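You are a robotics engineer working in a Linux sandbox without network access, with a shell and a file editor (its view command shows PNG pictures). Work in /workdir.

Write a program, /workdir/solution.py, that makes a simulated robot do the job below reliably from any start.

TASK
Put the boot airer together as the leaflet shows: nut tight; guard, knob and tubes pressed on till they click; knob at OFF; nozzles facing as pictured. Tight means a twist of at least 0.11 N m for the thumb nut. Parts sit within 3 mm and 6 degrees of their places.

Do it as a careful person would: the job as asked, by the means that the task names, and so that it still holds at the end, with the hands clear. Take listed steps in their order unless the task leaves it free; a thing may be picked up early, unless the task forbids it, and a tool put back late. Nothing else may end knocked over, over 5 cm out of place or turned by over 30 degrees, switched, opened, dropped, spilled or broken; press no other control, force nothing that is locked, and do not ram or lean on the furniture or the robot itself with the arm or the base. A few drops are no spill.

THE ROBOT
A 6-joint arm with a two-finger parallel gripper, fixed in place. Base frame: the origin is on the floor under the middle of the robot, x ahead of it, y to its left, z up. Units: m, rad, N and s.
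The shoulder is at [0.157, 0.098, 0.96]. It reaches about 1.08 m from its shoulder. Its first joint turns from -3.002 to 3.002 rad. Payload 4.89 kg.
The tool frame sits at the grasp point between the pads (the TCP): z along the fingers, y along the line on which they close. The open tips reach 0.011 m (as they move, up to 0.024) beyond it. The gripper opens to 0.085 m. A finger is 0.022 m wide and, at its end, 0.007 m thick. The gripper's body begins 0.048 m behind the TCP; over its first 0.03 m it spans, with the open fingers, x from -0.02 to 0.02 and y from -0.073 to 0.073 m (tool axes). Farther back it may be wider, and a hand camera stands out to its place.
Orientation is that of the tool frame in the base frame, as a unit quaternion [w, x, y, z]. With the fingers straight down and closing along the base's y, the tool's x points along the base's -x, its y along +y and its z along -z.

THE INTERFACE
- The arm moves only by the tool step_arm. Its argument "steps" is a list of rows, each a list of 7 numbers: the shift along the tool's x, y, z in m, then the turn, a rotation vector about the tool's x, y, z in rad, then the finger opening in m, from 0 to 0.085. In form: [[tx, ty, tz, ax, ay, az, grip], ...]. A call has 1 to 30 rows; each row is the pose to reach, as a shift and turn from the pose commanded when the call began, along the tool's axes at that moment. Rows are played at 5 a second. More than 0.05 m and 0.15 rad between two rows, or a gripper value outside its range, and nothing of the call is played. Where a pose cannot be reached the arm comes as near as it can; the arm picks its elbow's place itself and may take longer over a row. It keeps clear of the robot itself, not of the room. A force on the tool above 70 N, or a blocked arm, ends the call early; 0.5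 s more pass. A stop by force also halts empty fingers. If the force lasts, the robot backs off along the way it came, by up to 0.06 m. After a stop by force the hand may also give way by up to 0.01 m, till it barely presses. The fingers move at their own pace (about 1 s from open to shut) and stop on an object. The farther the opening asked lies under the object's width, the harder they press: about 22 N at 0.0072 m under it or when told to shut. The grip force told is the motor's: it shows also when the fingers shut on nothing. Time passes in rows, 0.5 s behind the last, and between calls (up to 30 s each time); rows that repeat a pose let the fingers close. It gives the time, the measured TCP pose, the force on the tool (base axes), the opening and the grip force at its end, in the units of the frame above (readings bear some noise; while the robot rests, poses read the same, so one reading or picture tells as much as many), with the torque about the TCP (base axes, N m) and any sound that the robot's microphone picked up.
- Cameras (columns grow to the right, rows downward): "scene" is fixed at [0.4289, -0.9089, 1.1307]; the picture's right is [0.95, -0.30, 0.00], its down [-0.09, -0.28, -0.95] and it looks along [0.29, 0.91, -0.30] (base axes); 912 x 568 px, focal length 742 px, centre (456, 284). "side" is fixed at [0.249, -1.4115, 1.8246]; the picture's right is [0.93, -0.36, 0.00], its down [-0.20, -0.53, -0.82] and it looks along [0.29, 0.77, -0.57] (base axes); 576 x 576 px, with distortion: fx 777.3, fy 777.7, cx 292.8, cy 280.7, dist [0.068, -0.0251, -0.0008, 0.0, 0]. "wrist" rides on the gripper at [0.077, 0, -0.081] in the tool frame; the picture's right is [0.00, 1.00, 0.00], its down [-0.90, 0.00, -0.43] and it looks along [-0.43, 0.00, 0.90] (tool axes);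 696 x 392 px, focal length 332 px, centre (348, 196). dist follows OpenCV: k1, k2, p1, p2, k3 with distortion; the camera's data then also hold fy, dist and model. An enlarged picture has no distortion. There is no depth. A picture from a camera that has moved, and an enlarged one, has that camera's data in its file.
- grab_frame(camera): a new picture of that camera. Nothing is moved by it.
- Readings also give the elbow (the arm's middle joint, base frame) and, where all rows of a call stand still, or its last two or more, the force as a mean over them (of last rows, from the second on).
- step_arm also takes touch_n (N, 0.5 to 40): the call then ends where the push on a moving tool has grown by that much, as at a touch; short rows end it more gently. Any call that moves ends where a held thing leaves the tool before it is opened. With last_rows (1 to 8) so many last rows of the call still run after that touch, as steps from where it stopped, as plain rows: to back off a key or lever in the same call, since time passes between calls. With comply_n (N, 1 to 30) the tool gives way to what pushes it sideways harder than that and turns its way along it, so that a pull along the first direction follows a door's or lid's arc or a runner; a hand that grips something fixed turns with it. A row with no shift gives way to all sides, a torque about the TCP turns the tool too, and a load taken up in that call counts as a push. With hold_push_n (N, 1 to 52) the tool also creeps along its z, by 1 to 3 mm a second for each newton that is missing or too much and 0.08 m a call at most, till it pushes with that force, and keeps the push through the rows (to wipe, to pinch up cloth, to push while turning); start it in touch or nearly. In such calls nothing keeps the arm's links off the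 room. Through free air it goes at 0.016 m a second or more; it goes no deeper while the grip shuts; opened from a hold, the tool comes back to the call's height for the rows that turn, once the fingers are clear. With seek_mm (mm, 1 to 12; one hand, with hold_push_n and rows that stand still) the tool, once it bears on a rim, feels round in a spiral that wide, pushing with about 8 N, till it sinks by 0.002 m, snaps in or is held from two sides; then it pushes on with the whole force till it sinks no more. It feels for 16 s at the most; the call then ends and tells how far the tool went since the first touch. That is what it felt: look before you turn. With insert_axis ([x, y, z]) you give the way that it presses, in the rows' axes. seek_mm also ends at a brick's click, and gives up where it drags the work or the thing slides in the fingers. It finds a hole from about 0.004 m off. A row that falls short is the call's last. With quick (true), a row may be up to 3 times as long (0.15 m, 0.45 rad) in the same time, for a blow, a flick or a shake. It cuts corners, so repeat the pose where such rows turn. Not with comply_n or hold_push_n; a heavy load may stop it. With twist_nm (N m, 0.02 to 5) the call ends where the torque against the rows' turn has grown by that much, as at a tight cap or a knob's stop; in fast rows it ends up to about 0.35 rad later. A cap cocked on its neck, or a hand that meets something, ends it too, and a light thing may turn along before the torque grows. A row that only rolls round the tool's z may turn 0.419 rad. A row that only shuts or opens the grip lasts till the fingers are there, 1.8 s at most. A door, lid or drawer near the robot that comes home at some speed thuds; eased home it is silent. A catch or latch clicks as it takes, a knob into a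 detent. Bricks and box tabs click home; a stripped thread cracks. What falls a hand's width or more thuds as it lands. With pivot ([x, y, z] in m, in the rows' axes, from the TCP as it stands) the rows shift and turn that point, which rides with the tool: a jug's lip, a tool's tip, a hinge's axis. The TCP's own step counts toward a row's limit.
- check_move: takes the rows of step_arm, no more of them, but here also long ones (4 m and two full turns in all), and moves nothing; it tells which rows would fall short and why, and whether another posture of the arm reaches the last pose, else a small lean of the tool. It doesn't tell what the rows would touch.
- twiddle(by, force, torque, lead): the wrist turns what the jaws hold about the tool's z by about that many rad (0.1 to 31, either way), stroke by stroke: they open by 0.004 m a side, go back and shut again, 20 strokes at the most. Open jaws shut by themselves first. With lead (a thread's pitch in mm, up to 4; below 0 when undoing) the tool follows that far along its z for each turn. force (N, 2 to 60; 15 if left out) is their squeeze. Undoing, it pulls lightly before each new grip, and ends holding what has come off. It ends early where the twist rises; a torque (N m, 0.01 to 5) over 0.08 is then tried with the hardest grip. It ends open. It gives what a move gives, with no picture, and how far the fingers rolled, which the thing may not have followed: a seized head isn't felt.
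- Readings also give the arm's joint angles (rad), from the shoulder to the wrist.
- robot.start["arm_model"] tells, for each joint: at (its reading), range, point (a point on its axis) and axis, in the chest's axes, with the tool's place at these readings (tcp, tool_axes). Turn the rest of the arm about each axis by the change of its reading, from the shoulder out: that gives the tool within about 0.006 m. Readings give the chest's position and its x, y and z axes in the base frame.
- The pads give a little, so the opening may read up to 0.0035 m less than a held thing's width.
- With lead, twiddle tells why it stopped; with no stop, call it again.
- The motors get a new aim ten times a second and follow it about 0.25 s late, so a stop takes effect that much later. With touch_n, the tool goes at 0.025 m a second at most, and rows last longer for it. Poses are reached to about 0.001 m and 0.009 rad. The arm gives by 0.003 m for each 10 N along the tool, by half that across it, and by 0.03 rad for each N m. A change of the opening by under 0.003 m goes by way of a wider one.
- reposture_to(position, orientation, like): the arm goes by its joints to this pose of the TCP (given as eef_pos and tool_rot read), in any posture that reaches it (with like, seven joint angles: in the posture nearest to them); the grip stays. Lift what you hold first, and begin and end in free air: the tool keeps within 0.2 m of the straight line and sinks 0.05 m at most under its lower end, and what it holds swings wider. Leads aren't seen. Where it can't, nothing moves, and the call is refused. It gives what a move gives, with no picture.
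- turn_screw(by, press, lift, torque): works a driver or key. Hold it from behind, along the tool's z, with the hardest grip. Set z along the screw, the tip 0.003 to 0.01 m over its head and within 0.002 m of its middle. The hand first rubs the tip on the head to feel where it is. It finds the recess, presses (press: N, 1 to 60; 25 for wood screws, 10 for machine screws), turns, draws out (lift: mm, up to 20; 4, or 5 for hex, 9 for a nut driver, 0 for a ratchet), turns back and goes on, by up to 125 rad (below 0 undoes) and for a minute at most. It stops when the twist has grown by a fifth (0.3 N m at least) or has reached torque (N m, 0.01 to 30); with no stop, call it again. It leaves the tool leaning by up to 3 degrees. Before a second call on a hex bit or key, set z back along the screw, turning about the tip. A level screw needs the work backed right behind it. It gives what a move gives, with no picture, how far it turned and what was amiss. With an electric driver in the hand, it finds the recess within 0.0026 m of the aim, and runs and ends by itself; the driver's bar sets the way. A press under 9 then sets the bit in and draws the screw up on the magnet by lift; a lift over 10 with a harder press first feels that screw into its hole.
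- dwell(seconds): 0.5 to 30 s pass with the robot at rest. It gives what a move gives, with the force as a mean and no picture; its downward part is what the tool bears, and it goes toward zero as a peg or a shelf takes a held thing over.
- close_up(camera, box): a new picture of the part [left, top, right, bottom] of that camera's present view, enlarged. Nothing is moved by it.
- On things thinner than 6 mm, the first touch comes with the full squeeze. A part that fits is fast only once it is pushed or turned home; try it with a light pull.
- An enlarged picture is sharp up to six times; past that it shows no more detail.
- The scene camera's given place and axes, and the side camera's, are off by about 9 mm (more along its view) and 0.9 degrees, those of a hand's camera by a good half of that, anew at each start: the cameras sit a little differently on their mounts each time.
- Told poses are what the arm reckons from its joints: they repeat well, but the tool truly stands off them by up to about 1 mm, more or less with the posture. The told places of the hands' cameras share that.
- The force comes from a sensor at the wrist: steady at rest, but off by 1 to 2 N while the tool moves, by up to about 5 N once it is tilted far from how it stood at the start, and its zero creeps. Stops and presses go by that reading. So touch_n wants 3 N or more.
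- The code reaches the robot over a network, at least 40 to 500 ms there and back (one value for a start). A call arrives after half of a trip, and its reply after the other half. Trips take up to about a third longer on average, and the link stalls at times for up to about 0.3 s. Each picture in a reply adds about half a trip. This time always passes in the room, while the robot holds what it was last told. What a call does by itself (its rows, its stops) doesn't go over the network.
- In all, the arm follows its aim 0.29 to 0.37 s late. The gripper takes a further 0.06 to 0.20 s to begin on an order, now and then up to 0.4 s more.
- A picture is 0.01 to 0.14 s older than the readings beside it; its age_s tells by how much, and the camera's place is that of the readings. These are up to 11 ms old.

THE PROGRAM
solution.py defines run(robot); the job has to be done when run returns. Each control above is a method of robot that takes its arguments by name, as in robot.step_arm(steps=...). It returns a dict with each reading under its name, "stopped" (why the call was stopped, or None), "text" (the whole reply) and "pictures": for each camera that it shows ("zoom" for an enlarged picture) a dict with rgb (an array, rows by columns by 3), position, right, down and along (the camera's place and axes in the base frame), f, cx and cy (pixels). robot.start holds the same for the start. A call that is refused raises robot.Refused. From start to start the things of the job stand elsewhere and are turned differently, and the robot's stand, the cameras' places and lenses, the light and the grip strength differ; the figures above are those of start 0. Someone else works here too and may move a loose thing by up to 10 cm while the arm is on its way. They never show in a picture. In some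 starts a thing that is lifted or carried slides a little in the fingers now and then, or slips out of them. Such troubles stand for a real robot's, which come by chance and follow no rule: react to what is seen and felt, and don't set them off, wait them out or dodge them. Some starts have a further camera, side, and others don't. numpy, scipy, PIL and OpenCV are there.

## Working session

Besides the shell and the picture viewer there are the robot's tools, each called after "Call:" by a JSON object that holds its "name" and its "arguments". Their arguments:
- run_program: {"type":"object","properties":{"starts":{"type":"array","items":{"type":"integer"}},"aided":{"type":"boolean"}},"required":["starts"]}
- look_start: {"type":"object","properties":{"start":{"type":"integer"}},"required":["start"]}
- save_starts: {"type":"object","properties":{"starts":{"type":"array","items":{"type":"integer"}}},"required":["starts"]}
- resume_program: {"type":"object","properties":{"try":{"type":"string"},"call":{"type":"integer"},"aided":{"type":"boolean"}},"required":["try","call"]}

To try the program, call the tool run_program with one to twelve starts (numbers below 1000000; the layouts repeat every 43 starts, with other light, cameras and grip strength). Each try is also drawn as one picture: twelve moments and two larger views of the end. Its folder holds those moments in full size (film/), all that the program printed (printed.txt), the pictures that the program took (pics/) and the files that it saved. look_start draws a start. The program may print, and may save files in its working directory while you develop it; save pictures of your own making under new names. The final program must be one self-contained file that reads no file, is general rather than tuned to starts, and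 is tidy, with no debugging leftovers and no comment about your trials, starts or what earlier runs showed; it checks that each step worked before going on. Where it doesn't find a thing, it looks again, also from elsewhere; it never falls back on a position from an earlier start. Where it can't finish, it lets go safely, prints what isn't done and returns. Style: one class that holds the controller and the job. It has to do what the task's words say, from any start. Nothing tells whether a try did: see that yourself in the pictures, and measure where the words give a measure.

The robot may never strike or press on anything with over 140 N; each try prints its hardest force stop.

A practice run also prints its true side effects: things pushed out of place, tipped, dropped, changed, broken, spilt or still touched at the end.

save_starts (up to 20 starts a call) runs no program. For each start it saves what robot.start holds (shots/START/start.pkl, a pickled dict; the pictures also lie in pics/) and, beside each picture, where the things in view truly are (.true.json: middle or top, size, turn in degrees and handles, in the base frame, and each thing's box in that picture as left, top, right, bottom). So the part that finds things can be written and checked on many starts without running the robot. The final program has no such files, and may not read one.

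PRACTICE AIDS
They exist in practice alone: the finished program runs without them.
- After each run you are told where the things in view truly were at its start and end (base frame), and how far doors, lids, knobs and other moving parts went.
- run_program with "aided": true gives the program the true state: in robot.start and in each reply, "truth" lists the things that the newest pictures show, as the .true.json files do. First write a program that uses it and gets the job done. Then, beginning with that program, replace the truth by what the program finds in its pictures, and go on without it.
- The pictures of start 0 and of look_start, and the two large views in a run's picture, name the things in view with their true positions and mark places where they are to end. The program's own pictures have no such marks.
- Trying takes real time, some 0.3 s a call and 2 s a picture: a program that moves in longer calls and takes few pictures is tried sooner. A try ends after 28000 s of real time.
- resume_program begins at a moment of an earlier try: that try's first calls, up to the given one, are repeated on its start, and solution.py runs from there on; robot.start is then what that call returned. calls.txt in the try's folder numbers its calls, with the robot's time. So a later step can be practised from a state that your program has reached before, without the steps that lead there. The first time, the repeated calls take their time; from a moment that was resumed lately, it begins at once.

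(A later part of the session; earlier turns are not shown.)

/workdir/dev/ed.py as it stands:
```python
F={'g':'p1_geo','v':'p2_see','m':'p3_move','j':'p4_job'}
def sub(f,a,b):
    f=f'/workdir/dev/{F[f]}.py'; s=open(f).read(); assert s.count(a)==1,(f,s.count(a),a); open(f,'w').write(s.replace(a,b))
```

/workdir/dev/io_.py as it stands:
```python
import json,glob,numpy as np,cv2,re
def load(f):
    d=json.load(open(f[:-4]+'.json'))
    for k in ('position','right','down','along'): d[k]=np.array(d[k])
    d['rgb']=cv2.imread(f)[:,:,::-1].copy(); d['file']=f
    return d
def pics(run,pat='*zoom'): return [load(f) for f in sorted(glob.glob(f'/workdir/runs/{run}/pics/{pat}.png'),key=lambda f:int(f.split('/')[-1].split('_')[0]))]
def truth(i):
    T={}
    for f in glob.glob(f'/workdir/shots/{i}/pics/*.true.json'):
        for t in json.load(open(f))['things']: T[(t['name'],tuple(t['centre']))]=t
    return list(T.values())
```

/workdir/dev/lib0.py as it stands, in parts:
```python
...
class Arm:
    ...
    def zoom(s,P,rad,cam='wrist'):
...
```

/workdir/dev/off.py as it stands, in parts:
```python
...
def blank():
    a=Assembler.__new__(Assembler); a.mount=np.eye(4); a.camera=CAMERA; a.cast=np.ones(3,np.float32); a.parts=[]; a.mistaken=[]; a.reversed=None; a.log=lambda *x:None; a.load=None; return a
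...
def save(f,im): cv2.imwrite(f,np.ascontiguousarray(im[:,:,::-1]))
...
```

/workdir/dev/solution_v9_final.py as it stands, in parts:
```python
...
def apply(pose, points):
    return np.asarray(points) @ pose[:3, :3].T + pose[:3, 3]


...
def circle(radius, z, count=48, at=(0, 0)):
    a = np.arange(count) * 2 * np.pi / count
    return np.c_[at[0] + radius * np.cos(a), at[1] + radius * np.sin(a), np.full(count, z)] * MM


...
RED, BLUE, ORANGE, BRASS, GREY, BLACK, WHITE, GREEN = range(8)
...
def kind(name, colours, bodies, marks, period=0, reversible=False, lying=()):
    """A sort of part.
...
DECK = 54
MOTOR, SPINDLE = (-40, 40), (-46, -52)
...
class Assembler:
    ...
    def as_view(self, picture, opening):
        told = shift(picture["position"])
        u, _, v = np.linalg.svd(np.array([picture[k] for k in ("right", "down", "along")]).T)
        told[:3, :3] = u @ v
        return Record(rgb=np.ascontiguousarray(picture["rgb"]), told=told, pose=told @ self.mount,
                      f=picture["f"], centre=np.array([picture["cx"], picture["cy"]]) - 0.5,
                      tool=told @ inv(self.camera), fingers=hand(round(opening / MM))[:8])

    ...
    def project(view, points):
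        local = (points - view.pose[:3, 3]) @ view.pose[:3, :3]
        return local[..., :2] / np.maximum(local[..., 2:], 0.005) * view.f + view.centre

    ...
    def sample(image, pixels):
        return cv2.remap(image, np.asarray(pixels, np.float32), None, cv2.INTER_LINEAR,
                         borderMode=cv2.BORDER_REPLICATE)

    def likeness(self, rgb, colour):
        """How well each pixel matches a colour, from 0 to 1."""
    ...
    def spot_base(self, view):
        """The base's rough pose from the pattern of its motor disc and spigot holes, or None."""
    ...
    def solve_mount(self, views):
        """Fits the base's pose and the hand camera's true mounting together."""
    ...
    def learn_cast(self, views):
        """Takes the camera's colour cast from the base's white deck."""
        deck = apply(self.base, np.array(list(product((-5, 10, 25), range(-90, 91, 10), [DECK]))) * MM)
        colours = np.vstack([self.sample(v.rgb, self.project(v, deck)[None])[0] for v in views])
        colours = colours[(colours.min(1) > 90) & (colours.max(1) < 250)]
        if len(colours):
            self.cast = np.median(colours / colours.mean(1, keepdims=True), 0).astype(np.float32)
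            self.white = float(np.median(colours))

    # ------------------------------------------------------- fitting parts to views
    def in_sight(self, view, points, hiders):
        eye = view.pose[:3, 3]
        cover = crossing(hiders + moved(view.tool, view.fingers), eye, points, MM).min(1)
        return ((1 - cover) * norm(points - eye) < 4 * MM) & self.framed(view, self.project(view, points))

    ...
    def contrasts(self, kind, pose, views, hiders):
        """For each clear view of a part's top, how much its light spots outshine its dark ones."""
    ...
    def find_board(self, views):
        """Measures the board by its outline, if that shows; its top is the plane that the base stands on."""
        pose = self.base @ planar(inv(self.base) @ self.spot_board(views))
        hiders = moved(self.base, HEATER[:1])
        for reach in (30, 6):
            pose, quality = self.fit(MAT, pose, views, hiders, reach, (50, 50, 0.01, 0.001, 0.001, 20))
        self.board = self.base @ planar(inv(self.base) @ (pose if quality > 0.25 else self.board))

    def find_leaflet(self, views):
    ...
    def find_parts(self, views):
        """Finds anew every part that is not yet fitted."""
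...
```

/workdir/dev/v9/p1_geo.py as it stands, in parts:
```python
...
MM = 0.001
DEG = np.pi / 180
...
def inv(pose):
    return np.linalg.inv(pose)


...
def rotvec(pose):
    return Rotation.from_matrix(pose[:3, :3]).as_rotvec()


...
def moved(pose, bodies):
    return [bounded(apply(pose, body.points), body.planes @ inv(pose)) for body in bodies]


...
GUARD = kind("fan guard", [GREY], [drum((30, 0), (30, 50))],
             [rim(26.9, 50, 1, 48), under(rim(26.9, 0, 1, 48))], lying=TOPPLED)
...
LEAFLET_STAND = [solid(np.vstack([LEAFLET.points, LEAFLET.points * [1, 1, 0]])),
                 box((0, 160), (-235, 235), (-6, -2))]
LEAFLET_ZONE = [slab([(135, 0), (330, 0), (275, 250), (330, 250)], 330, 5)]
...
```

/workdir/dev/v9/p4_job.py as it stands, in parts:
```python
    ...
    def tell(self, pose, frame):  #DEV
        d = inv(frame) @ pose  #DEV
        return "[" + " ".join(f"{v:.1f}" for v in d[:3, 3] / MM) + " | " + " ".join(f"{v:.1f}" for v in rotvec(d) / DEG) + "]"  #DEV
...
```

```bash
cd /workdir; export OMP_NUM_THREADS=1; sed -n 195,345p dev/p1_geo.py; cat > dev/t_guard.py <<'EOF'
exec(open('/workdir/dev/off.py').read())
def bearings(run):
    d='/workdir/runs/'+run
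    fs=sorted(glob.glob(d+'/pics/*zoom.png'),key=lambda f:int(f.split('/')[-1].split('_')[0]))
    a=blank(); a.doubt=0; a.white=210.; V=[a.as_view(load(f),.085) for f in fs[:16]]
    a.base=a.spot_base(V[0]); ok=a.solve_mount(V[:6]); a.learn_cast(V[:6]); a.board=a.base; a.find_board(V[:6])
    a.solve_mount(V); a.learn_cast(V); a.find_board(V); L=a.find_leaflet(V[6:11])
    a.leaflet=moved(L,LEAFLET_STAND) if L is not None else moved(a.board,LEAFLET_ZONE)
    a.tell=lambda p,f: "[" + " ".join(f"{v:.1f}" for v in (inv(f)@p)[:3, 3] / MM) + " | " + " ".join(f"{v:.1f}" for v in rotvec(inv(f)@p) / DEG) + "]"
    return a,V,fs
if __name__=='__main__' and len(sys.argv)>1:
    a,V,fs=bearings(sys.argv[1]); print(a.cast,a.white); a.log=print
    m=a.match
    def match(kind,guess,views,bodies):
        p,q=m(kind,guess,views,bodies)
        if kind is GUARD: print('match',a.tell(guess,np.eye(4)),a.tell(p,np.eye(4)),round(q,2))
        return p,q
    a.match=match
    r=a.right_way_up
    def rw(kind,pose,views,hiders):
        f=r(kind,pose,views,hiders)
        if kind is GUARD: print('  rw',f,np.round(list(a.contrasts(kind,pose,views,hiders)),2))
        return f
    a.right_way_up=rw
    a.find_parts(V)
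EOF
python3 dev/t_guard.py 041_start566
```

```text
# ---------------------------------------------------------------------- parts

RED, BLUE, ORANGE, BRASS, GREY, BLACK, WHITE, GREEN = range(8)
HUES = {RED: ((-25, -15, 11, 16), 0.3), BLUE: ((185, 200, 240, 255), 0.22),
        ORANGE: ((10, 15, 26.5, 29), 0.35), BRASS: ((35, 38, 60, 75), 0.42),
        GREEN: ((90, 105, 170, 185), 0.08)}
SHADES = {GREY: (-1, 0, 0.7, 0.85), BLACK: (-1, 0, 0.36, 0.48), WHITE: (0.55, 0.7, 9, 10)}


def kind(name, colours, bodies, marks, period=0, reversible=False, lying=()):
    """A sort of part.

    period: the turn (degrees) after which it looks the same, 0 if it is round.
    lying: the tilts (degrees) at which it can rest, other than upright.
    """
    points = np.vstack([body.points for body in bodies])
    height = points[:, 2].max()
    rests = [turn(tilt * DEG) @ shift(0, 0, -height / 2) for tilt in (0 * X, *lying)]
    rests = [shift(0, 0, -apply(rest, points)[:, 2].min()) @ rest for rest in rests]
    marks = np.vstack(marks)
    if reversible:
        marks = np.vstack([marks, under(marks, height)])
    cloud = np.random.default_rng(0).uniform(points.min(0) - 0.01, points.max(0) + 0.01, (6000, 3))
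    depth = np.min([(cloud @ body.planes[:, :3].T + body.planes[:, 3]).max(1) for body in bodies], 0)
    inside, outside = (cloud[np.abs(depth - middle) < 0.003][:100] for middle in (-0.003, 0.007))
    return Record(name=name, colours=colours, bodies=bodies, marks=marks, points=points,
                  inside=inside, outside=outside, skin=skin(bodies, 6, 0),
                  height=height, middle=Z * height / 2, size=norm(points - Z * height / 2).max(),
                  flat=height < 0.02, period=period * DEG, reversible=reversible, rests=rests)


def nudged(kind, pose, way, spin):
    """A part's pose, shifted (mm) and turned about its middle (degrees)."""
    return shift(way * MM) @ about(apply(pose, kind.middle), spin * DEG) @ pose


def flipped(kind, pose):
    return pose @ about(kind.middle, X * np.pi)


def on_edge(part):
    return part.kind.flat and part.pose[2, 2] < 0.57


def tube(name, length):
    return kind(name, [GREY], [drum((15.4, 0), (16, 0.6), (16, length - 0.6), (15.4, length))],
                [rim(13.1, length, 1, 48)], reversible=True, lying=[90 * X])


TOPPLED = [90 * X, 180 * X]
STUB = [drum((11, 0), (12.4, 1.5), (12.4, 18)), drum((17.3, 18), (17.3, 26), (15.5, 28))]
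FAN = kind("fan wheel", [BLUE],
           [drum((10, 0), (10, 18))]
           + [box((9, 23.7), (-0.7, 0.7), (-5.2, 5.2),
                  turn(Z * k * 45 * DEG) @ shift(0, 0, 6 * MM) @ turn(X * 30 * DEG))
              for k in range(8)],
           [rim(9.7, 18, -1), rim(5.5, 18, 1), under(rim(9.7, 0, -1)), under(rim(5.5, 0, 1))], period=45,
           lying=[apply(turn(Z * 22.5 * DEG), tilt * X) for tilt in (90, 150, 180)])
NUT = kind("thumb nut", [BRASS], [drum((12, 0), (12, 11))],
           [rim(11.8, 11, -1), rim(5.3, 11, 1), under(rim(11.8, 0, -1)), under(rim(5.3, 0, 1))],
           lying=[90 * X])
GUARD = kind("fan guard", [GREY], [drum((30, 0), (30, 50))],
             [rim(26.9, 50, 1, 48), under(rim(26.9, 0, 1, 48))], lying=TOPPLED)
FILTER = kind("air filter", [WHITE, BLACK], [drum((25, 0), (26, 1), (26, 15), (25, 16))],
              [rim(23.2, 16.2, -1, 48)], lying=TOPPLED)
KNOB = kind("timer knob", [BLACK], [drum((17, 0), (17, 16), (15, 18))],
            [rim(15, 18, -1), stripe((8.6, 0, 18.4), X, Y, 13.2, 3.3, -1, 9), under(rim(4.2, 0, 1))],
            period=360, lying=TOPPLED)
SEAL = kind("seal ring", [RED], [drum((18.5, 0), (19.5, 1), (19.5, 5), (18.5, 6))],
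            [rim(18.5, 6, -1), rim(14, 6, 1)], reversible=True,
            lying=[tilt * X for tilt in (90, 60, -60, 30, -30)])
SHORT, LONG = tube("short tube", 80), tube("long tube", 125)
COLLAR = kind("drip collar", [BLUE], [drum((27, 0), (29.3, 2), (29.4, 13)), drum((20, 0), (20, 16))],
              [rim(26.8, 13, 1), rim(20, 16, -1), rim(17.3, 16, 1), under(rim(18, 0, 1))], lying=TOPPLED)
BOOT = kind("boot nozzle", [ORANGE],
            STUB + [slab([(12.6, 31), (12.6, 47), (11.5, 51), (8.5, 54), (4.5, 55), (-42.6, 55),
                          (-42.6, 47.5), (-40.5, 44.5), (-15.5, 31)], 12, 3)],
            [stripe((x, 0, 58.2), Y, -X, 18, 2.6, 1) for x in (-16, -23, -30, -37)],
            period=360, lying=[94 * X, -94 * X, 180 * X, -52 * Y, 93 * Y])
MITTEN = kind("mitten nozzle", [ORANGE],
              STUB + [slab([(s * x, z) for s in (-1, 1) for x, z in
                            [(14, 31), (21.8, 48), (22.2, 52), (20.1, 63), (18, 69.5), (13.5, 73.5),
                             (9, 75)]], 6, 3)],
              [stripe((x, s * 9.2, 55), Z, s * X, 26, 2.4, 1) for x in (-12, -4, 4, 12) for s in (-1, 1)],
              period=180, lying=[99 * X, 75 * Y])
NOZZLES = (BOOT, MITTEN)
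LEAFLET = kind("leaflet", [WHITE], [box((0, 3), (-210, 210), (0, 297), turn(Y * 30 * DEG))],
               [np.zeros((0, 9))], period=360)
# Spots that tell a top from an underside: rows of light ones, of which one has to match, and dark ones.
TOPS = {GUARD: (circle(2.5, 43, 8)[None], circle(20, 43, 50)),
        FILTER: (np.stack([circle(radius, 16) for radius in range(18, 22)]), circle(24.6, 16)),
        KNOB: (np.stack([circle(radius, 18.4, 72) for radius in range(6, 14)], 1), circle(10, 18)),
        COLLAR: (circle(18.6, 16)[None], circle(23.4, 14.5))}
STOCK = [(GUARD, 1), (LONG, 2), (SHORT, 2), (BOOT, 2), (MITTEN, 2), (COLLAR, 2), (FILTER, 1),
         (FAN, 1), (SEAL, 4), (KNOB, 1), (NUT, 1)]

# The heater base: x toward its back, y to its left, z up from the work board (mm).
DECK = 54
MOTOR, SPINDLE = (-40, 40), (-46, -52)
MITTEN_SPIGOTS, BOOT_SPIGOTS = [(-20, 128), (-20, -128)], [(50, 62), (50, -62)]
SPIGOTS = MITTEN_SPIGOTS + BOOT_SPIGOTS
HOLES = np.array([(*at, 78) for at in SPIGOTS]) * MM
HEATER = ([box((-90, 90), (-160, 160), (0, DECK)), drum((27, DECK), (27, 60), at=MOTOR),
           drum((4, 60), (4, 86), at=MOTOR), drum((3, DECK), (3, 66), at=SPINDLE)]
          + [drum((12.5, DECK), (12.5, 78), at=at) for at in SPIGOTS])
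CASING = kind("heater base", [WHITE], [slab(list(product((-82, 82), (12, DECK - 8))), 152, 8)],
              [np.zeros((0, 9))], period=180)

# The work board that carries the base, with its stands and holders, and the bench under it:
# x away from the robot, y to the left, z up from the board's top (mm).
BENCH = -10
SEAL_STANDS = [drum((16, 0), (16, 8), at=(-212, y)) for y in (-310, -235, 235, 310)]
BOARD = ([box((-260, 110), (-450, 450), (BENCH, 0))] + SEAL_STANDS
         + [drum((19, 0), (19, 16), at=(-88, y)) for y in (-320, -235, 235, 320)]
         + [drum((12.5, 0), (12.5, 16), at=(38, y)) for y in (-310, -235, 235, 310)])
MAT = kind("work board", [GREEN], [box((-261, 109), (-450, 450), (-1, 0))], [np.zeros((0, 9))], period=180)
PATCHES = [(-170, y) for y in (0, 60, -60, 120, -120)] + list(product((-160, -20), (-390, 390)))
LEAFLET_STAND = [solid(np.vstack([LEAFLET.points, LEAFLET.points * [1, 1, 0]])),
                 box((0, 160), (-235, 235), (-6, -2))]
LEAFLET_ZONE = [slab([(135, 0), (330, 0), (275, 250), (330, 250)], 330, 5)]
BENCH_TOP = [box((-285, 600), (-590, 620), (-60, BENCH))]
WALL_AND_SHELF = [box((-900, 600), (620, 700), (-700, 900)), box((122, 600), (-600, 620), (592, 1200))]

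# The space over the board that is searched for parts.
CELL, CORNER, GRID = 0.004, np.array([-0.31, -0.6, -0.01]), (165, 304, 35)

# Camera stops over the base and over the board: (eye, target, roll of the hand in degrees).
CALIBRATION = [(eye, (0, 0, 0.07), yaw) for eye, yaw in
               [((-0.05, 0.24, 0.36), -80), ((-0.06, -0.02, 0.40), -80), ((0.02, 0, 0.36), 0),
                ((-0.06, 0.02, 0.40), 80), ((-0.05, -0.24, 0.36), 80)]]
SURVEY = ([((-0.08, y, 0.41), (0.09, 0.95 * y, 0), 0) for y in np.linspace(-0.48, 0.48, 5)]
          + [((-0.28, y, 0.40), (-0.13, 0.95 * y, 0), 0) for y in np.linspace(0.48, -0.48, 5)])


# ---------------------------------------------------------- the leaflet's steps

def pinch(width, height, depth, floor=2, roof=np.inf, spins=range(0, 360, 15), lean=30, aside=(0, 0),
          slacks=(14, 7), cost=0, squeeze=8, soft=False, blind=()):
    """A way to hold a part (mm, degrees).

    The pads meet it at this height and the tips reach depth farther, but never under floor nor, where
    they come from the part's underside, over roof.
    spins: the hand's turns about the part's axis. lean: how far it may lean off that axis, save at need.
    slacks, squeeze: how much wider than the part the fingers come in, and how much narrower they shut.
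    soft: the grip squashes the part. blind: leans at which the camera sees the part only end on.
    """
    most = 150 if roof < np.inf else lean + 20 * (0 < lean < 50)
    leans = {value: abs(value) / 12 + 10 * (abs(value) > lean or value in blind)
             for value in range(-most, most + 1, 10)}
[1.0381 1.     0.9619] 108.0
  rw 1.0 [2.41 2.52 2.46 2.18 2.17]
match [560.2 151.1 747.8 | -0.0 -0.1 0.3] [564.6 148.2 747.5 | -5.3 0.8 0.3] 0.37
  rw 0.5751061446345597 [1.49 1.65]
match [490.3 558.8 747.7 | -0.0 -0.1 0.3] [493.8 558.6 747.1 | 0.1 -0.8 0.3] 0.06
  rw 0.5000644167761676 [1.32 1.31 0.95 1.28 1.23]
match [746.4 528.0 747.9 | -0.0 -0.1 0.3] [748.1 530.1 747.7 | 0.8 -0.9 0.3] 0.05
  rw 0.797691855813588 [1.07]
match [540.4 158.7 777.8 | 76.7 56.0 56.1] [541.4 160.8 771.2 | 79.0 52.3 52.0] 0.17
  rw 0.7939438403183949 [0.95]
match [467.6 571.4 777.6 | 84.1 37.7 37.7] [466.6 569.1 778.1 | 82.7 38.5 39.2] 0.06
  rw 0.7970241724015409 [1.37]
match [587.9 167.0 777.8 | 77.0 -55.7 -55.6] [587.1 168.1 775.0 | 78.5 -53.6 -53.1] 0.11
  rw 0.7943972134443054 [1.23 1.32]
match [746.2 577.0 777.9 | 90.0 0.2 0.3] [754.7 578.1 776.9 | 90.8 -8.9 -9.0] 0.06
  rw 0.7966755798242425 [1.36 1.16]
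match [794.5 12.7 778.0 | 81.0 -46.6 -46.5] [796.3 13.9 778.3 | 81.8 -46.3 -45.7] 0.08
  rw 1.0 []
match [655.2 -175.7 777.9 | 84.1 37.7 37.7] [656.4 -179.8 776.1 | 81.0 40.7 41.9] 0.07
  rw 1.0 []
match [514.0 570.6 777.7 | 77.0 -55.7 -55.6] [515.2 567.3 778.0 | 75.5 -57.9 -58.1] 0.1
  rw 0.5000427603907089 []
match [564.2 151.1 797.8 | 179.0 19.2 0.1] [565.5 152.8 798.8 | -178.0 -19.1 0.1] 0.21
  rw 0.8587564970992825 []
match [486.3 554.7 797.7 | -37.8 175.9 -0.0] [487.3 554.9 798.3 | -37.7 175.5 -1.8] 0.06
  rw 0.5000424541534272 []
match [564.2 151.1 797.8 | 18.4 179.0 -0.0] [565.5 152.8 798.8 | -18.4 -178.8 -1.5] 0.21
  rw 1.0 []
match [758.3 548.1 797.9 | 120.1 134.0 0.0] [756.9 549.3 798.7 | -119.6 -133.5 0.6] 0.1
  rw 1.0 []
match [780.9 8.2 798.0 | 105.4 145.8 0.0] [779.9 8.1 798.6 | 105.2 145.5 -2.8] 0.13
  rw 1.0 []
match [744.9 -4.0 798.0 | 72.8 164.6 0.0] [747.2 -3.6 797.1 | 72.3 163.4 0.9] 0.12
  rw 0.5000435600653071 []
match [564.2 151.1 797.8 | 120.1 134.0 0.0] [565.5 152.8 798.8 | -119.6 -133.5 -1.0] 0.21
  rw 0.5000307723494497 [1.47 1.79 1.4  1.22 1.23]
match [686.1 230.5 803.9 | -0.0 -0.1 0.2] [687.2 230.1 803.7 | 0.8 -0.2 0.2] 0.02
  rw 0.5000191959341025 [0.4  0.81 0.51 0.57 1.  ]
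match [686.1 230.5 832.9 | -0.0 -0.1 0.2] [686.3 231.9 832.2 | 0.6 -0.3 0.2] 0.03
found long tube 0.57 [16.6 351.5 -0.5 | 0.2 -0.0 0.0]
found long tube 0.48 [38.2 -195.7 -1.4 | 0.2 0.0 0.0]
found boot nozzle 0.95 [-41.7 208.0 -0.5 | 0.7 1.3 -95.9]
found boot nozzle 0.93 [110.0 -359.7 -0.3 | -0.2 0.5 61.2]
found mitten nozzle 0.94 [-31.8 -257.3 -0.3 | -0.2 0.3 108.3]
found mitten nozzle 0.99 [-146.8 465.1 -10.1 | -0.7 0.0 110.1]
found drip collar 0.94 [-30.9 430.9 -0.3 | 0.2 -0.3 -0.0]
found drip collar 0.96 [-219.0 -467.8 -4.6 | 12.0 0.2 -0.1]
found air filter 0.47 [-203.8 -164.5 0.8 | -2.0 -1.4 -0.0]
found fan wheel 0.81 [-131.2 242.6 -0.4 | 0.1 -0.6 -0.3]
found seal ring 0.87 [-212.2 -311.0 8.7 | 2.1 2.4 0.0]
found seal ring 0.83 [-211.5 233.6 8.3 | -1.8 -0.5 0.0]
found seal ring 0.87 [-212.0 -236.0 8.7 | 3.0 1.4 -0.0]
found seal ring 0.86 [-211.4 308.7 8.1 | -1.1 0.9 0.0]
found timer knob 0.46 [-56.3 -378.3 1.4 | -2.2 -2.1 55.4]
found thumb nut 0.73 [-259.9 269.1 0.0 | -4.5 1.8 -0.0]
```

```bash
cd /workdir; python3 - <<'EOF'
from PIL import Image
import numpy as np
def mont(run,ns,cols,out,w=426,h=240):
    ims=[]
    for n in ns:
        im=Image.open(f'/workdir/runs/{run}/pics/{n:03d}_zoom.png').convert('RGB'); im.thumbnail((w,h)); c=Image.new('RGB',(w,h)); c.paste(im,(0,0)); ims.append(np.array(c))
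    while len(ims)%cols: ims.append(ims[0]*0)
    Image.fromarray(np.vstack([np.hstack(ims[i:i+cols]) for i in range(0,len(ims),cols)])).save(out)
mont('041_start42',[312,314,316,324,326,328,330,333,335,337,339,341],3,'/tmp/a.png')
mont('041_start566',[2,5,7,10,12,15,17,20,22,25,27,30],3,'/tmp/b.png')
EOF
```

```text
(no output)
```

View /tmp/b.png

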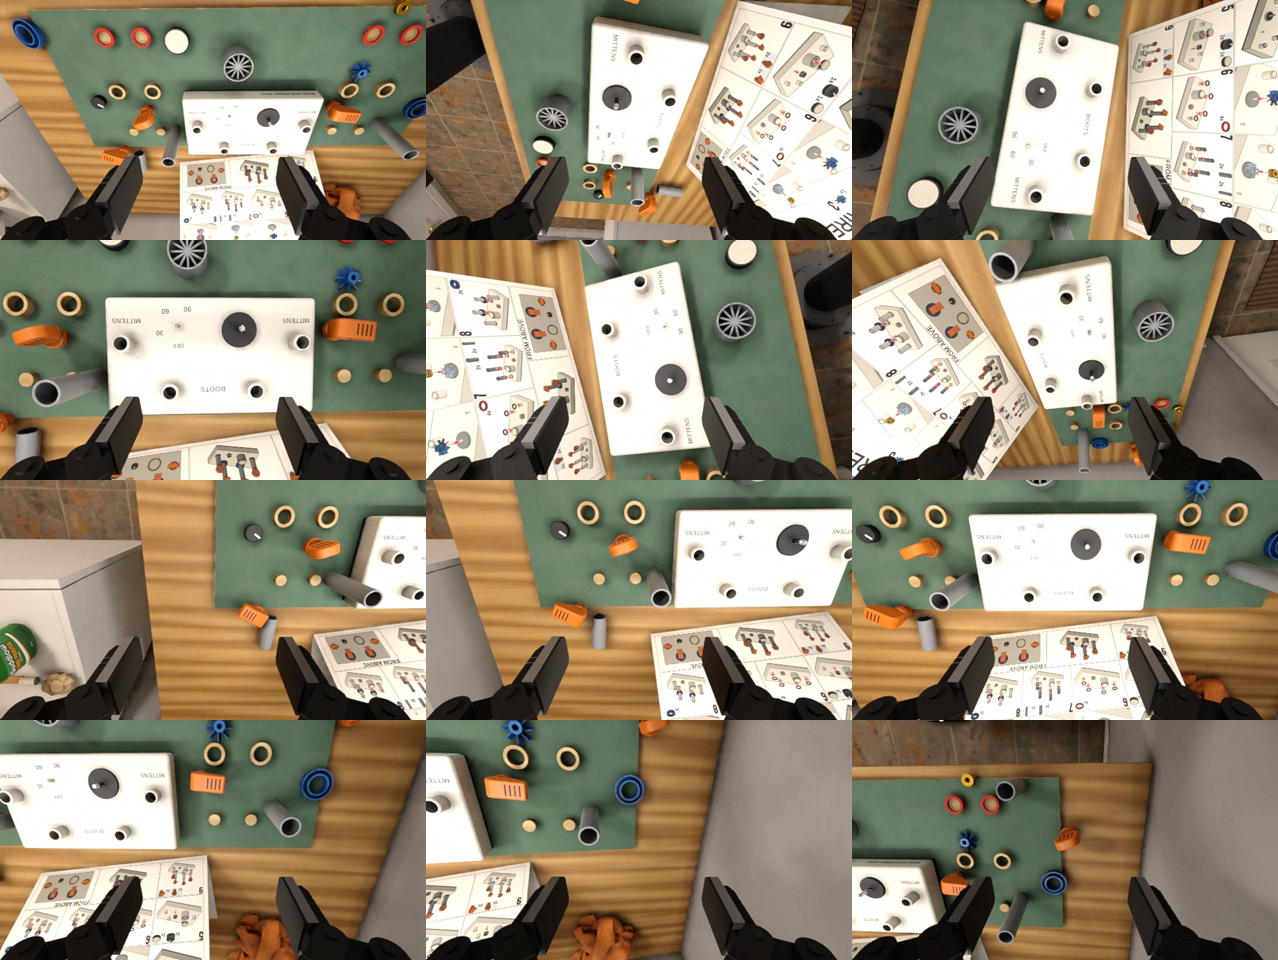

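View /tmp/a.png

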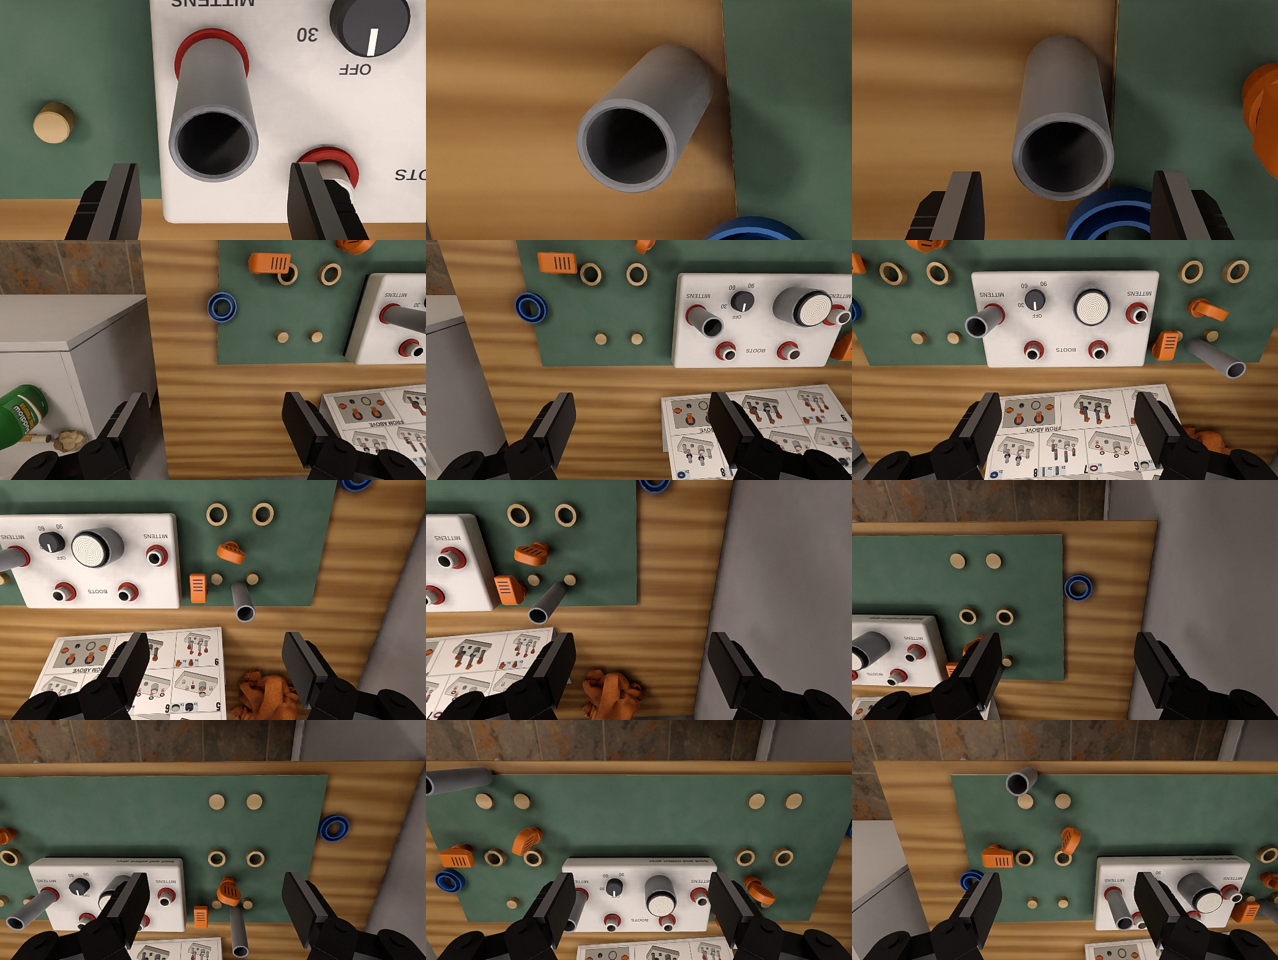

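```bash
cd /workdir; export OMP_NUM_THREADS=1; nproc; cat > dev/t_white.py <<'EOF'
exec(open('/workdir/dev/off.py').read())
for d in sorted(sum([glob.glob('/workdir/runs/'+p) for p in sys.argv[1:]],[])):
    run=d.split('/')[-1]; fs=sorted(glob.glob(d+'/pics/*zoom.png'),key=lambda f:int(f.split('/')[-1].split('_')[0]))
    a=blank(); V=[a.as_view(load(f),.085) for f in fs[:16]]
    a.base=a.spot_base(V[0])
    if a.base is None or len(V)<16: continue
    a.solve_mount(V[:6]); 
    for v in V: v.pose=v.told@a.mount
    a.learn_cast(V)
    def col(P):
        return np.vstack([a.sample(v.rgb,a.project(v,P)[None])[0][a.in_sight(v,P,[])] for v in V])
    deck=apply(a.base, np.array(list(product((-5, 10, 25), range(-90, 91, 10), [DECK]))) * MM)
    disc=apply(a.base,circle(18,60)+np.array([*MOTOR,0])*MM)
    c=col(deck); m=np.median(col(disc),0)
    g=np.vstack([v.rgb[a.likeness(v.rgb,GREEN)>.9] for v in V])
    print(run,a.white,a.cast.round(2),'deck',np.median(c,0),'sat',(c.max(1)>=250).mean().round(2),'disc',m,'mat',np.median(g,0),flush=True)
EOF
(python3 dev/t_white.py '041_*' > /tmp/w1.txt &  python3 dev/t_white.py '038_*' '040_*' > /tmp/w2.txt; wait); cat /tmp/w1.txt /tmp/w2.txt
```

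```text
1
041_start203 221.0 [1.02 1.01 0.97] deck [229. 226. 216.] sat 0.04 disc [71. 72. 73.] mat [75. 96. 78.]
041_start219 216.0 [0.98 1.   1.02] deck [211. 217. 220.] sat 0.0 disc [61. 64. 70.] mat [60. 84. 73.]
041_start268 223.0 [1.03 0.99 0.99] deck [229. 220. 221.] sat 0.0 disc [67. 66. 72.] mat [67. 86. 74.]
041_start317 190.0 [1.14 0.97 0.89] deck [223. 190. 174.] sat 0.0 disc [62. 51. 50.] mat [64. 71. 55.]
041_start365 204.0 [1.03 0.98 0.99] deck [209. 199. 201.] sat 0.0 disc [58. 56. 62.] mat [63. 81. 71.]
041_start413 210.0 [1.01 0.99 1.  ] deck [214.  208.5 211. ] sat 0.0 disc [61. 61. 67.] mat [58. 76. 67.]
041_start42 209.0 [1.05 0.99 0.95] deck [225. 212. 203.] sat 0.0 disc [65. 61. 63.] mat [68. 85. 69.]
041_start463 225.0 [1.   0.98 1.02] deck [228. 223. 233.] sat 0.11 disc [68. 67. 77.] mat [71. 93. 86.]
041_start510 193.0 [1.08 1.   0.92] deck [210. 195. 179.] sat 0.0 disc [59. 55. 53.] mat [59. 72. 54.]
041_start556 214.0 [1.09 1.01 0.91] deck [254. 245. 221.] sat 0.85 disc [83. 77. 72.] mat [83. 99. 75.]
041_start566 118.5 [1.05 1.   0.94] deck [255. 255. 255.] sat 1.0 disc [96. 92. 90.] mat [ 99. 122.  98.]
041_start615 219.0 [1.03 1.   0.98] deck [229. 222. 218.] sat 0.06 disc [65. 64. 67.] mat [67. 86. 72.]
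038_start30 198.0 [1.02 0.99 0.99] deck [203. 198. 197.] sat 0.0 disc [56. 56. 59.] mat [62. 79. 67.]
038_start32 201.0 [1.05 0.98 0.96] deck [211. 198. 193.] sat 0.0 disc [57. 54. 57.] mat [63. 78. 65.]
038_start33 229.0 [1.03 0.99 0.98] deck [240. 230. 228.] sat 0.21 disc [72. 69. 74.] mat [75. 95. 83.]
038_start34 178.0 [1.01 1.   0.99] deck [181. 180. 177.] sat 0.0 disc [47. 48. 51.] mat [48. 66. 56.]
038_start35 229.0 [1.02 1.   0.98] deck [235. 229. 224.] sat 0.03 disc [69. 67. 71.] mat [69. 90. 75.]
038_start36 227.0 [1.04 1.   0.95] deck [246. 236. 225.] sat 0.33 disc [74. 72. 73.] mat [78. 97. 79.]
038_start37 230.0 [1.03 1.02 0.95] deck [240. 236. 220.] sat 0.25 disc [69. 69. 68.] mat [75. 97. 75.]
038_start38 208.0 [0.98 0.99 1.03] deck [205. 208. 215.] sat 0.0 disc [57. 60. 69.] mat [54. 76. 69.]
038_start39 226.0 [1.02 0.99 0.99] deck [231. 224. 224.] sat 0.11 disc [65. 65. 70.] mat [64. 85. 73.]
038_start40 205.0 [1.08 1.   0.92] deck [221. 205. 190.] sat 0.0 disc [63. 58. 57.] mat [66. 79. 61.]
038_start41 204.0 [1.04 1.   0.96] deck [215. 205. 197.] sat 0.0 disc [62. 59. 61.] mat [62. 79. 64.]
040_start108 191.0 [1.01 1.02 0.97] deck [194. 197. 187.] sat 0.0 disc [51. 53. 54.] mat [58. 78. 61.]
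040_start117 224.0 [1.04 0.99 0.97] deck [238.5 228.  222. ] sat 0.18 disc [81. 77. 80.] mat [72. 89. 74.]
040_start22 206.0 [1.04 1.   0.96] deck [214. 205. 196.] sat 0.0 disc [58.5 57.  58. ] mat [65. 83. 67.]
040_start31 217.0 [1.03 0.99 0.98] deck [226. 218. 214.] sat 0.0 disc [68. 66. 70.] mat [70. 89. 75.]
040_start41 203.0 [1.04 1.   0.96] deck [214. 205. 197.] sat 0.0 disc [61. 60. 61.] mat [62. 79. 64.]
040_start50 174.0 [1.03 0.98 0.99] deck [180. 171. 172.] sat 0.0 disc [47. 45. 50.] mat [50. 65. 56.]
040_start74 176.0 [1.06 1.   0.94] deck [189. 177. 167.] sat 0.0 disc [53. 50. 50.] mat [57. 70. 55.]
040_start75 213.0 [1.05 1.   0.95] deck [229. 216. 205.] sat 0.0 disc [65. 62. 63.] mat [70. 87. 69.]
```

Call:
{"name": "save_starts", "arguments": {"starts": [2000,2001,2002,2003,2004,2005,2006,2007,2008,2009,2010,2011,2012,2013,2014,2015,2016,2017,2018,2019]}}

```text
shots/2000: start.pkl, pics/000_scene.true.json, pics/000_wrist.true.json, pics/000_side.true.json
shots/2001: start.pkl, pics/000_scene.true.json, pics/000_wrist.true.json, pics/000_side.true.json
shots/2002: start.pkl, pics/000_scene.true.json, pics/000_wrist.true.json, pics/000_side.true.json
shots/2003: start.pkl, pics/000_scene.true.json, pics/000_wrist.true.json, pics/000_side.true.json
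shots/2004: start.pkl, pics/000_scene.true.json, pics/000_wrist.true.json, pics/000_side.true.json
shots/2005: start.pkl, pics/000_scene.true.json, pics/000_wrist.true.json, pics/000_side.true.json
shots/2006: start.pkl, pics/000_scene.true.json, pics/000_wrist.true.json, pics/000_side.true.json
shots/2007: start.pkl, pics/000_scene.true.json, pics/000_wrist.true.json, pics/000_side.true.json
shots/2008: start.pkl, pics/000_scene.true.json, pics/000_wrist.true.json, pics/000_side.true.json
shots/2009: start.pkl, pics/000_scene.true.json, pics/000_wrist.true.json, pics/000_side.true.json
shots/2010: start.pkl, pics/000_scene.true.json, pics/000_wrist.true.json, pics/000_side.true.json
shots/2011: start.pkl, pics/000_scene.true.json, pics/000_wrist.true.json, pics/000_side.true.json
shots/2012: start.pkl, pics/000_scene.true.json, pics/000_wrist.true.json, pics/000_side.true.json
shots/2013: start.pkl, pics/000_scene.true.json, pics/000_wrist.true.json, pics/000_side.true.json
shots/2014: start.pkl, pics/000_scene.true.json, pics/000_wrist.true.json, pics/000_side.true.json
shots/2015: start.pkl, pics/000_scene.true.json, pics/000_wrist.true.json, pics/000_side.true.json
shots/2016: start.pkl, pics/000_scene.true.json, pics/000_wrist.true.json, pics/000_side.true.json
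shots/2017: start.pkl, pics/000_scene.true.json, pics/000_wrist.true.json, pics/000_side.true.json
shots/2018: start.pkl, pics/000_scene.true.json, pics/000_wrist.true.json, pics/000_side.true.json
shots/2019: start.pkl, pics/000_scene.true.json, pics/000_wrist.true.json, pics/000_side.true.json
```

```bash
cd /workdir; sed -n 1,175p dev/p3_move.py
```

```text
    # -------------------------------------------------------------------- motion

    def note(self, reply):
        """Takes in a reply's readings; tells whether the call was stopped."""
        w, *xyz = reply["tool_rot"]
        self.tool = (shift(reply["eef_pos"] + self.bias[:3]) @ turn(self.bias[3:])
                     @ turn(Rotation.from_quat([*xyz, w]).as_rotvec()))
        self.width, self.now = reply["gripper_width"], reply
        self.events += f"{reply.get('heard')} {reply['stopped']} "
        if reply["stopped"] or reply.get("heard"): self.log("   ", reply["stopped"], reply.get("heard"), reply["contact_force"])  #DEV
        return bool(reply["stopped"])

    def play(self, poses, **options):
        """Moves the tool through the poses; tells whether something stopped it."""
        for first in range(0, len(poses), 22):
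            steps = [inv(self.tool) @ pose for pose in poses[first:first + 22]]
            rows = [np.r_[step[:3, 3], rotvec(step), self.opening].tolist() for step in steps]
            if self.note(self.robot.step_arm(steps=rows + rows[-1:], **options)):
                return True
        return False

    def glide(self, target, step=0.045, **options):
        return self.play(line(self.tool, target, step), **options)

    def settle(self, target):
        """Moves to a pose, then makes up for what the arm fell short of it."""
        if not self.glide(target, touch_n=8):
            self.glide(target)

    def grip(self, opening):
        self.opening = float(np.clip(opening, 0, OPEN))
        self.note(self.robot.step_arm(steps=[[0, 0, 0, 0, 0, 0, self.opening]] * 2))

    @staticmethod
    def cargo(opening, load=None):
        """Balls that cover the hand and what it holds, in the tool frame."""
        balls = hand_skin(round(opening / MM))
        return np.vstack([balls, placed(load.hold, load.kind.skin)]) if load else balls

    @staticmethod
    def leeway(pose, balls, bodies, enough=0.03, spare=0.0):
        """The room that the arm and the tool's balls have at a pose; negative if there is none."""
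        angles = posture(pose, spare)
        if angles is None:
            return -1.0
        links = stance(angles)[1]
        if np.min(norm(links[:19, None, :3] - apply(pose, BULGES[:, :3])) - BULGES[:, 3]) < 0.006 * spare:
            return -1.0
        room = gap(placed(pose, balls), bodies, enough)
        return room if room < 0 else gap(links + [0, 0, 0, 0.012], bodies, room)

    def raised(self, pose, balls, level, room):
        """The pose lifted till all is above a level, and drawn in till it is in reach and has room."""
        lift = max(0, self.board[2, 3] + level - apply(pose, balls[:, :3])[:, 2].min())
        inward = unit((SHOULDER - pose[:3, 3]) * [1, 1, 0])
        options = [shift(Z * lift + inward * pull) @ pose for pull in np.arange(0, 0.25, 0.01)]
        walls = moved(self.board, WALL_AND_SHELF)
        return next((option for option in options if self.leeway(option, balls, walls, room) >= room), None)

    def is_clear(self, poses):
        balls, bodies = self.cargo(max(self.width, self.opening), self.load), self.obstacles()
        return all(self.leeway(pose, balls, bodies) > 0 for pose in poses)

    def route(self, target):
        """A way to the target, over everything on the bench unless it is close by; None if there is none."""
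        if len(line(self.tool, target)) < 4 and self.is_clear(line(self.tool, target, 0.01)):
            return line(self.tool, target)
        balls = self.cargo(max(self.width, self.opening), self.load)
        bodies = self.obstacles()
        tight = min(0, *(gap(placed(end, balls), bodies) for end in (self.tool, target))) - MM
        for detour, room, level in product(DETOURS, (0.015, 0.06), np.arange(0.145, 0.36, 0.03)):
            up, over = (self.raised(end, balls, level, room) for end in (self.tool, target))
            if up is None or over is None:
                continue
            stops = [posture(up), posture(over)]
            stops[1:1] = [angles + (TUCKED - angles) * detour for angles in stops if any(detour)]
            across = [pose for a, b in zip(stops, stops[1:]) for pose in sweep(a, b)]
            legs = line(self.tool, up, 0.015) + line(over, target, 0.015)
            if (all(self.leeway(pose, balls, bodies) > 0.012 for pose in across[:-1])
                    and all(self.leeway(pose, balls, bodies) > tight for pose in legs)):
                return line(self.tool, up) + across + line(over, target)
        return None

    def travel(self, target):
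        way = self.route(target)
        if way is None:
            raise Setback("there is no clear way for the arm")
        if self.play(way) or norm(self.tool[:3, 3] - target[:3, 3]) > 0.015:
            raise Setback(f"a move ended early ({self.now['stopped']})")
        self.haven = target

    def back_out(self):
        """Leaves a pose from which no way can be planned, for one over the end of the last planned way."""
        if self.route(shift(HOME) @ DOWN) is None:
            for pose in (self.tool, self.haven):
                self.glide(shift(Z * 0.04) @ pose, touch_n=8)

    def reconcile(self, view):
        """Brings the arm's readings and the camera's told place into line, by recursive least squares.

        What turns with the hand is put down to the camera's place on it; the arm's height is kept.
        """
        slopes = np.c_[self.tool[:3, :3], X, Y]
        self.evidence += slopes.T @ slopes
        change = np.linalg.solve(self.evidence, slopes.T @ (view.tool - self.tool)[:3, 3])
        self.camera = shift(change[:3]) @ self.camera
        self.bias += np.r_[change[3:], 0, 0.15 * rotvec(view.tool @ inv(self.tool))]

    def look(self, points=None):
        """A picture from the hand camera, enlarged about the given points."""
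        box = np.array([(0, 0), self.lens.rgb.shape[1::-1]])
        if points is not None:
            self.lens.pose = self.tool @ self.camera @ self.mount
            pixels = self.project(self.lens, points)
            wanted = np.clip([pixels.min(0) - 14, pixels.max(0) + 14], *box)
            if np.ptp(wanted, axis=0).min() > 24:
                box = wanted
        reply = self.robot.close_up(camera="wrist", box=box.astype(int).ravel().tolist())
        view = self.as_view(reply["pictures"]["zoom"], self.width)
        self.reconcile(view)
        self.shots += 1; view.number = self.shots  #DEV
        return view

    def gaze(self, eye, target, yaw=0.0):
        """Brings the camera as near to eye as it can, facing the target; tells whether it could."""
        balls, bodies = self.cargo(OPEN), self.obstacles()
        for share in np.arange(0, 1, 0.04):
            place = eye + share * (HOME - eye) * [1, 1, 0]
            pose = (shift(place) @ turn(swing(-Z, target - place)) @ turn(Z * (yaw - 90) * DEG)
                    @ DOWN @ inv(CAMERA))
            if self.leeway(pose, balls, bodies, spare=1) > 0.025 and self.route(pose):
                self.travel(pose)
                return True
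        return False

    # ------------------------------------------------------------------ planning

    @staticmethod
    @lru_cache(maxsize=None)
    def grasp_pose(style, spin, lean):
        """The tool's pose in the part's frame."""
        reach = style.depth * abs(np.cos(lean * DEG)) + 11 * abs(np.sin(lean * DEG))
        height = (max(style.height, style.floor + reach) if abs(lean) <= 90
                  else min(style.height, style.roof - reach))
        return (turn(Z * spin * DEG) @ shift(np.array([*style.aside, height]) * MM) @ turn(Y * lean * DEG)
                @ DOWN @ shift(Z * (style.depth * MM - tip(style.width))))

    def seat_pose(self, spot, yaw, height):
        return self.base @ shift(*np.array(spot) * MM, height) @ turn(Z * yaw * DEG)

    def frames(self, part):
        """The part's own frame, spun level if it is round, and also end for end if that is the same."""
        kind, frames = part.kind, [part.pose]
        if kind.reversible:
            frames.append(flipped(kind, part.pose))
        for frame in frames:
            toward = frame[2, :2] if abs(frame[2, 2]) < 0.997 else self.board[:3, 0] @ frame[:3, :2]
            if frame[2, 2] > -0.4 or not kind.reversible:
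                yield frame if kind.period else frame @ turn(Z * np.arctan2(toward[1], toward[0]))

    def crowding(self, poses, balls, floors, others):
        """The cost of having little room at these poses; infinite if there is none."""
        room = 0.006
        for pose in poses:
            if self.leeway(pose, balls, floors, MM, spare=1) < -0.3 * MM:
                return np.inf
            room = self.leeway(pose, balls, others, room)
            if room < 0:
                return np.inf
        return 4 * (1 - room / 0.006) ** 2

    def choose_grasp(self, part, placing, limit=np.inf):
        """The cheapest way to take a part, or None; placing gives a grasp's further cost and its goal."""
        own = [] if part.kind is SEAL else moved(part.pose, part.kind.bodies)
```

```bash
cd /workdir; nproc; export OMP_NUM_THREADS=1; python3 - <<'EOF'
exec(open('/workdir/dev/ed.py').read())
sub('v','''        """Takes the camera's colour cast from the base's white deck."""
        deck = apply(self.base, np.array(list(product((-5, 10, 25), range(-90, 91, 10), [DECK]))) * MM)
        colours = np.vstack([self.sample(v.rgb, self.project(v, deck)[None])[0] for v in views])
        colours = colours[(colours.min(1) > 90) & (colours.max(1) < 250)]
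        if len(colours):
            self.cast = np.median(colours / colours.mean(1, keepdims=True), 0).astype(np.float32)
            self.white = float(np.median(colours))
''','''        """Takes the camera's white from the base's deck, or from the motor's disc where that is burnt out."""
        def colour(points):
            points = apply(self.base, points)
            samples = [self.sample(v.rgb, self.project(v, points)[None])[0][self.in_sight(v, points, [])]
                       for v in views]
            return np.median(np.vstack(samples), 0)

        deck = colour(np.array(list(product((-5, 10, 25), range(-90, 91, 10), [DECK]))) * MM)
        disc = colour(circle(18, 60) + np.array([*MOTOR, 0]) * MM)
        white = np.maximum(deck, (deck > 250) * disc / DISC_SHADE)
        self.white, self.cast = float(white.mean()), (white / white.mean()).astype(np.float32)
''')
sub('g','''WHITE: (0.55, 0.7, 9, 10)}
''','''WHITE: (0.55, 0.7, 9, 10)}
DISC_SHADE = np.array([0.32, 0.32, 0.335])
''')
EOF
cat > dev/t_light.py <<'EOF'
import sys
args=sys.argv[1:]; sys.argv=sys.argv[:1]
exec(open('/workdir/dev/t_guard.py').read())
_load=load
for arg in args:
    run,g=arg.split(':'); g=np.array([float(x) for x in g.split(',')])
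    def load(f):
        p=_load(f); p['rgb']=np.clip(p['rgb']*g,0,255).astype(np.uint8); return p
    try:
        a,V,fs=bearings(run); a.find_parts(V)
        print(arg,a.cast.round(2),round(a.white),len(a.parts),' '.join(f'{p.kind.name.split()[0][:3]}{p.kind.name.split()[1][0]} {p.quality:.2f}' for p in a.parts),flush=True)
    except Exception as e: print(arg,'ERR',repr(e),flush=True)
EOF
(python3 dev/t_light.py 041_start566:1 041_start566:1.15 041_start556:1 041_start317:1.06,1,.94 > /tmp/w1.txt &  python3 dev/t_light.py 038_start34:1 038_start34:.75 041_start219:.92,1,1.08 041_start317:1 > /tmp/w2.txt; wait); cat /tmp/w1.txt /tmp/w2.txt
```

```text
2
041_start566:1 [1.05 1.01 0.94] 285 19 fang 0.90 lont 0.92 lont 0.84 shot 0.90 shot 0.78 boon 0.96 boon 0.93 mitn 0.95 mitn 0.98 dric 0.93 dric 0.96 airf 0.66 fanw 0.78 sear 0.84 sear 0.84 sear 0.84 sear 0.81 timk 0.77 thun 0.72
041_start566:1.15 [1.05 1.01 0.94] 326 19 fang 0.89 lont 0.91 lont 0.85 shot 0.89 shot 0.78 boon 0.81 boon 0.77 mitn 0.80 mitn 0.94 dric 0.93 dric 0.96 airf 0.61 fanw 0.78 sear 0.84 sear 0.84 sear 0.84 sear 0.81 timk 0.73 thun 0.72
041_start556:1 [1.07 1.01 0.91] 242 19 fang 0.83 lont 0.92 lont 0.98 shot 0.91 shot 0.98 boon 0.99 boon 0.96 mitn 0.98 mitn 0.93 dric 0.98 dric 1.00 airf 0.73 fanw 0.83 sear 0.89 sear 0.89 sear 0.89 sear 0.88 timk 0.78 thun 0.92
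041_start317:1.06,1,.94 [1.2  0.97 0.83] 196 19 fang 0.86 lont 0.96 lont 0.92 shot 0.88 shot 0.92 boon 0.99 boon 0.97 mitn 0.97 mitn 1.00 dric 0.98 dric 0.97 airf 0.73 fanw 0.87 sear 0.89 sear 0.87 sear 0.88 sear 0.87 timk 0.76 thun 0.87
038_start34:1 [1.01 1.   0.99] 179 19 fang 0.87 lont 0.91 lont 0.94 shot 0.91 shot 0.93 boon 1.00 boon 0.93 mitn 0.98 mitn 0.99 dric 0.98 dric 0.95 airf 0.74 fanw 0.85 sear 0.86 sear 0.87 sear 0.91 sear 0.89 timk 0.71 thun 0.80
038_start34:.75 [1.01 1.01 0.99] 134 19 fang 0.86 lont 0.92 lont 0.95 shot 0.92 shot 0.93 boon 1.00 boon 0.93 mitn 0.98 mitn 0.99 dric 0.98 dric 0.95 airf 0.79 fanw 0.85 sear 0.86 sear 0.87 sear 0.91 sear 0.89 timk 0.76 thun 0.80
041_start219:.92,1,1.08 [0.9 1.  1.1] 216 19 fang 0.91 lont 0.92 lont 0.90 shot 0.86 shot 0.96 boon 1.00 boon 0.99 mitn 1.00 mitn 1.00 dric 0.97 dric 0.97 airf 0.70 fanw 0.86 sear 0.83 sear 0.83 sear 0.85 sear 0.85 timk 0.68 thun 0.89
041_start317:1 [1.14 0.97 0.89] 196 19 fang 0.86 lont 0.93 lont 0.97 shot 0.89 shot 0.92 boon 0.99 boon 0.96 mitn 0.97 mitn 0.99 dric 0.98 dric 0.97 airf 0.82 fanw 0.87 sear 0.89 sear 0.87 sear 0.89 sear 0.88 timk 0.82 thun 0.87
```

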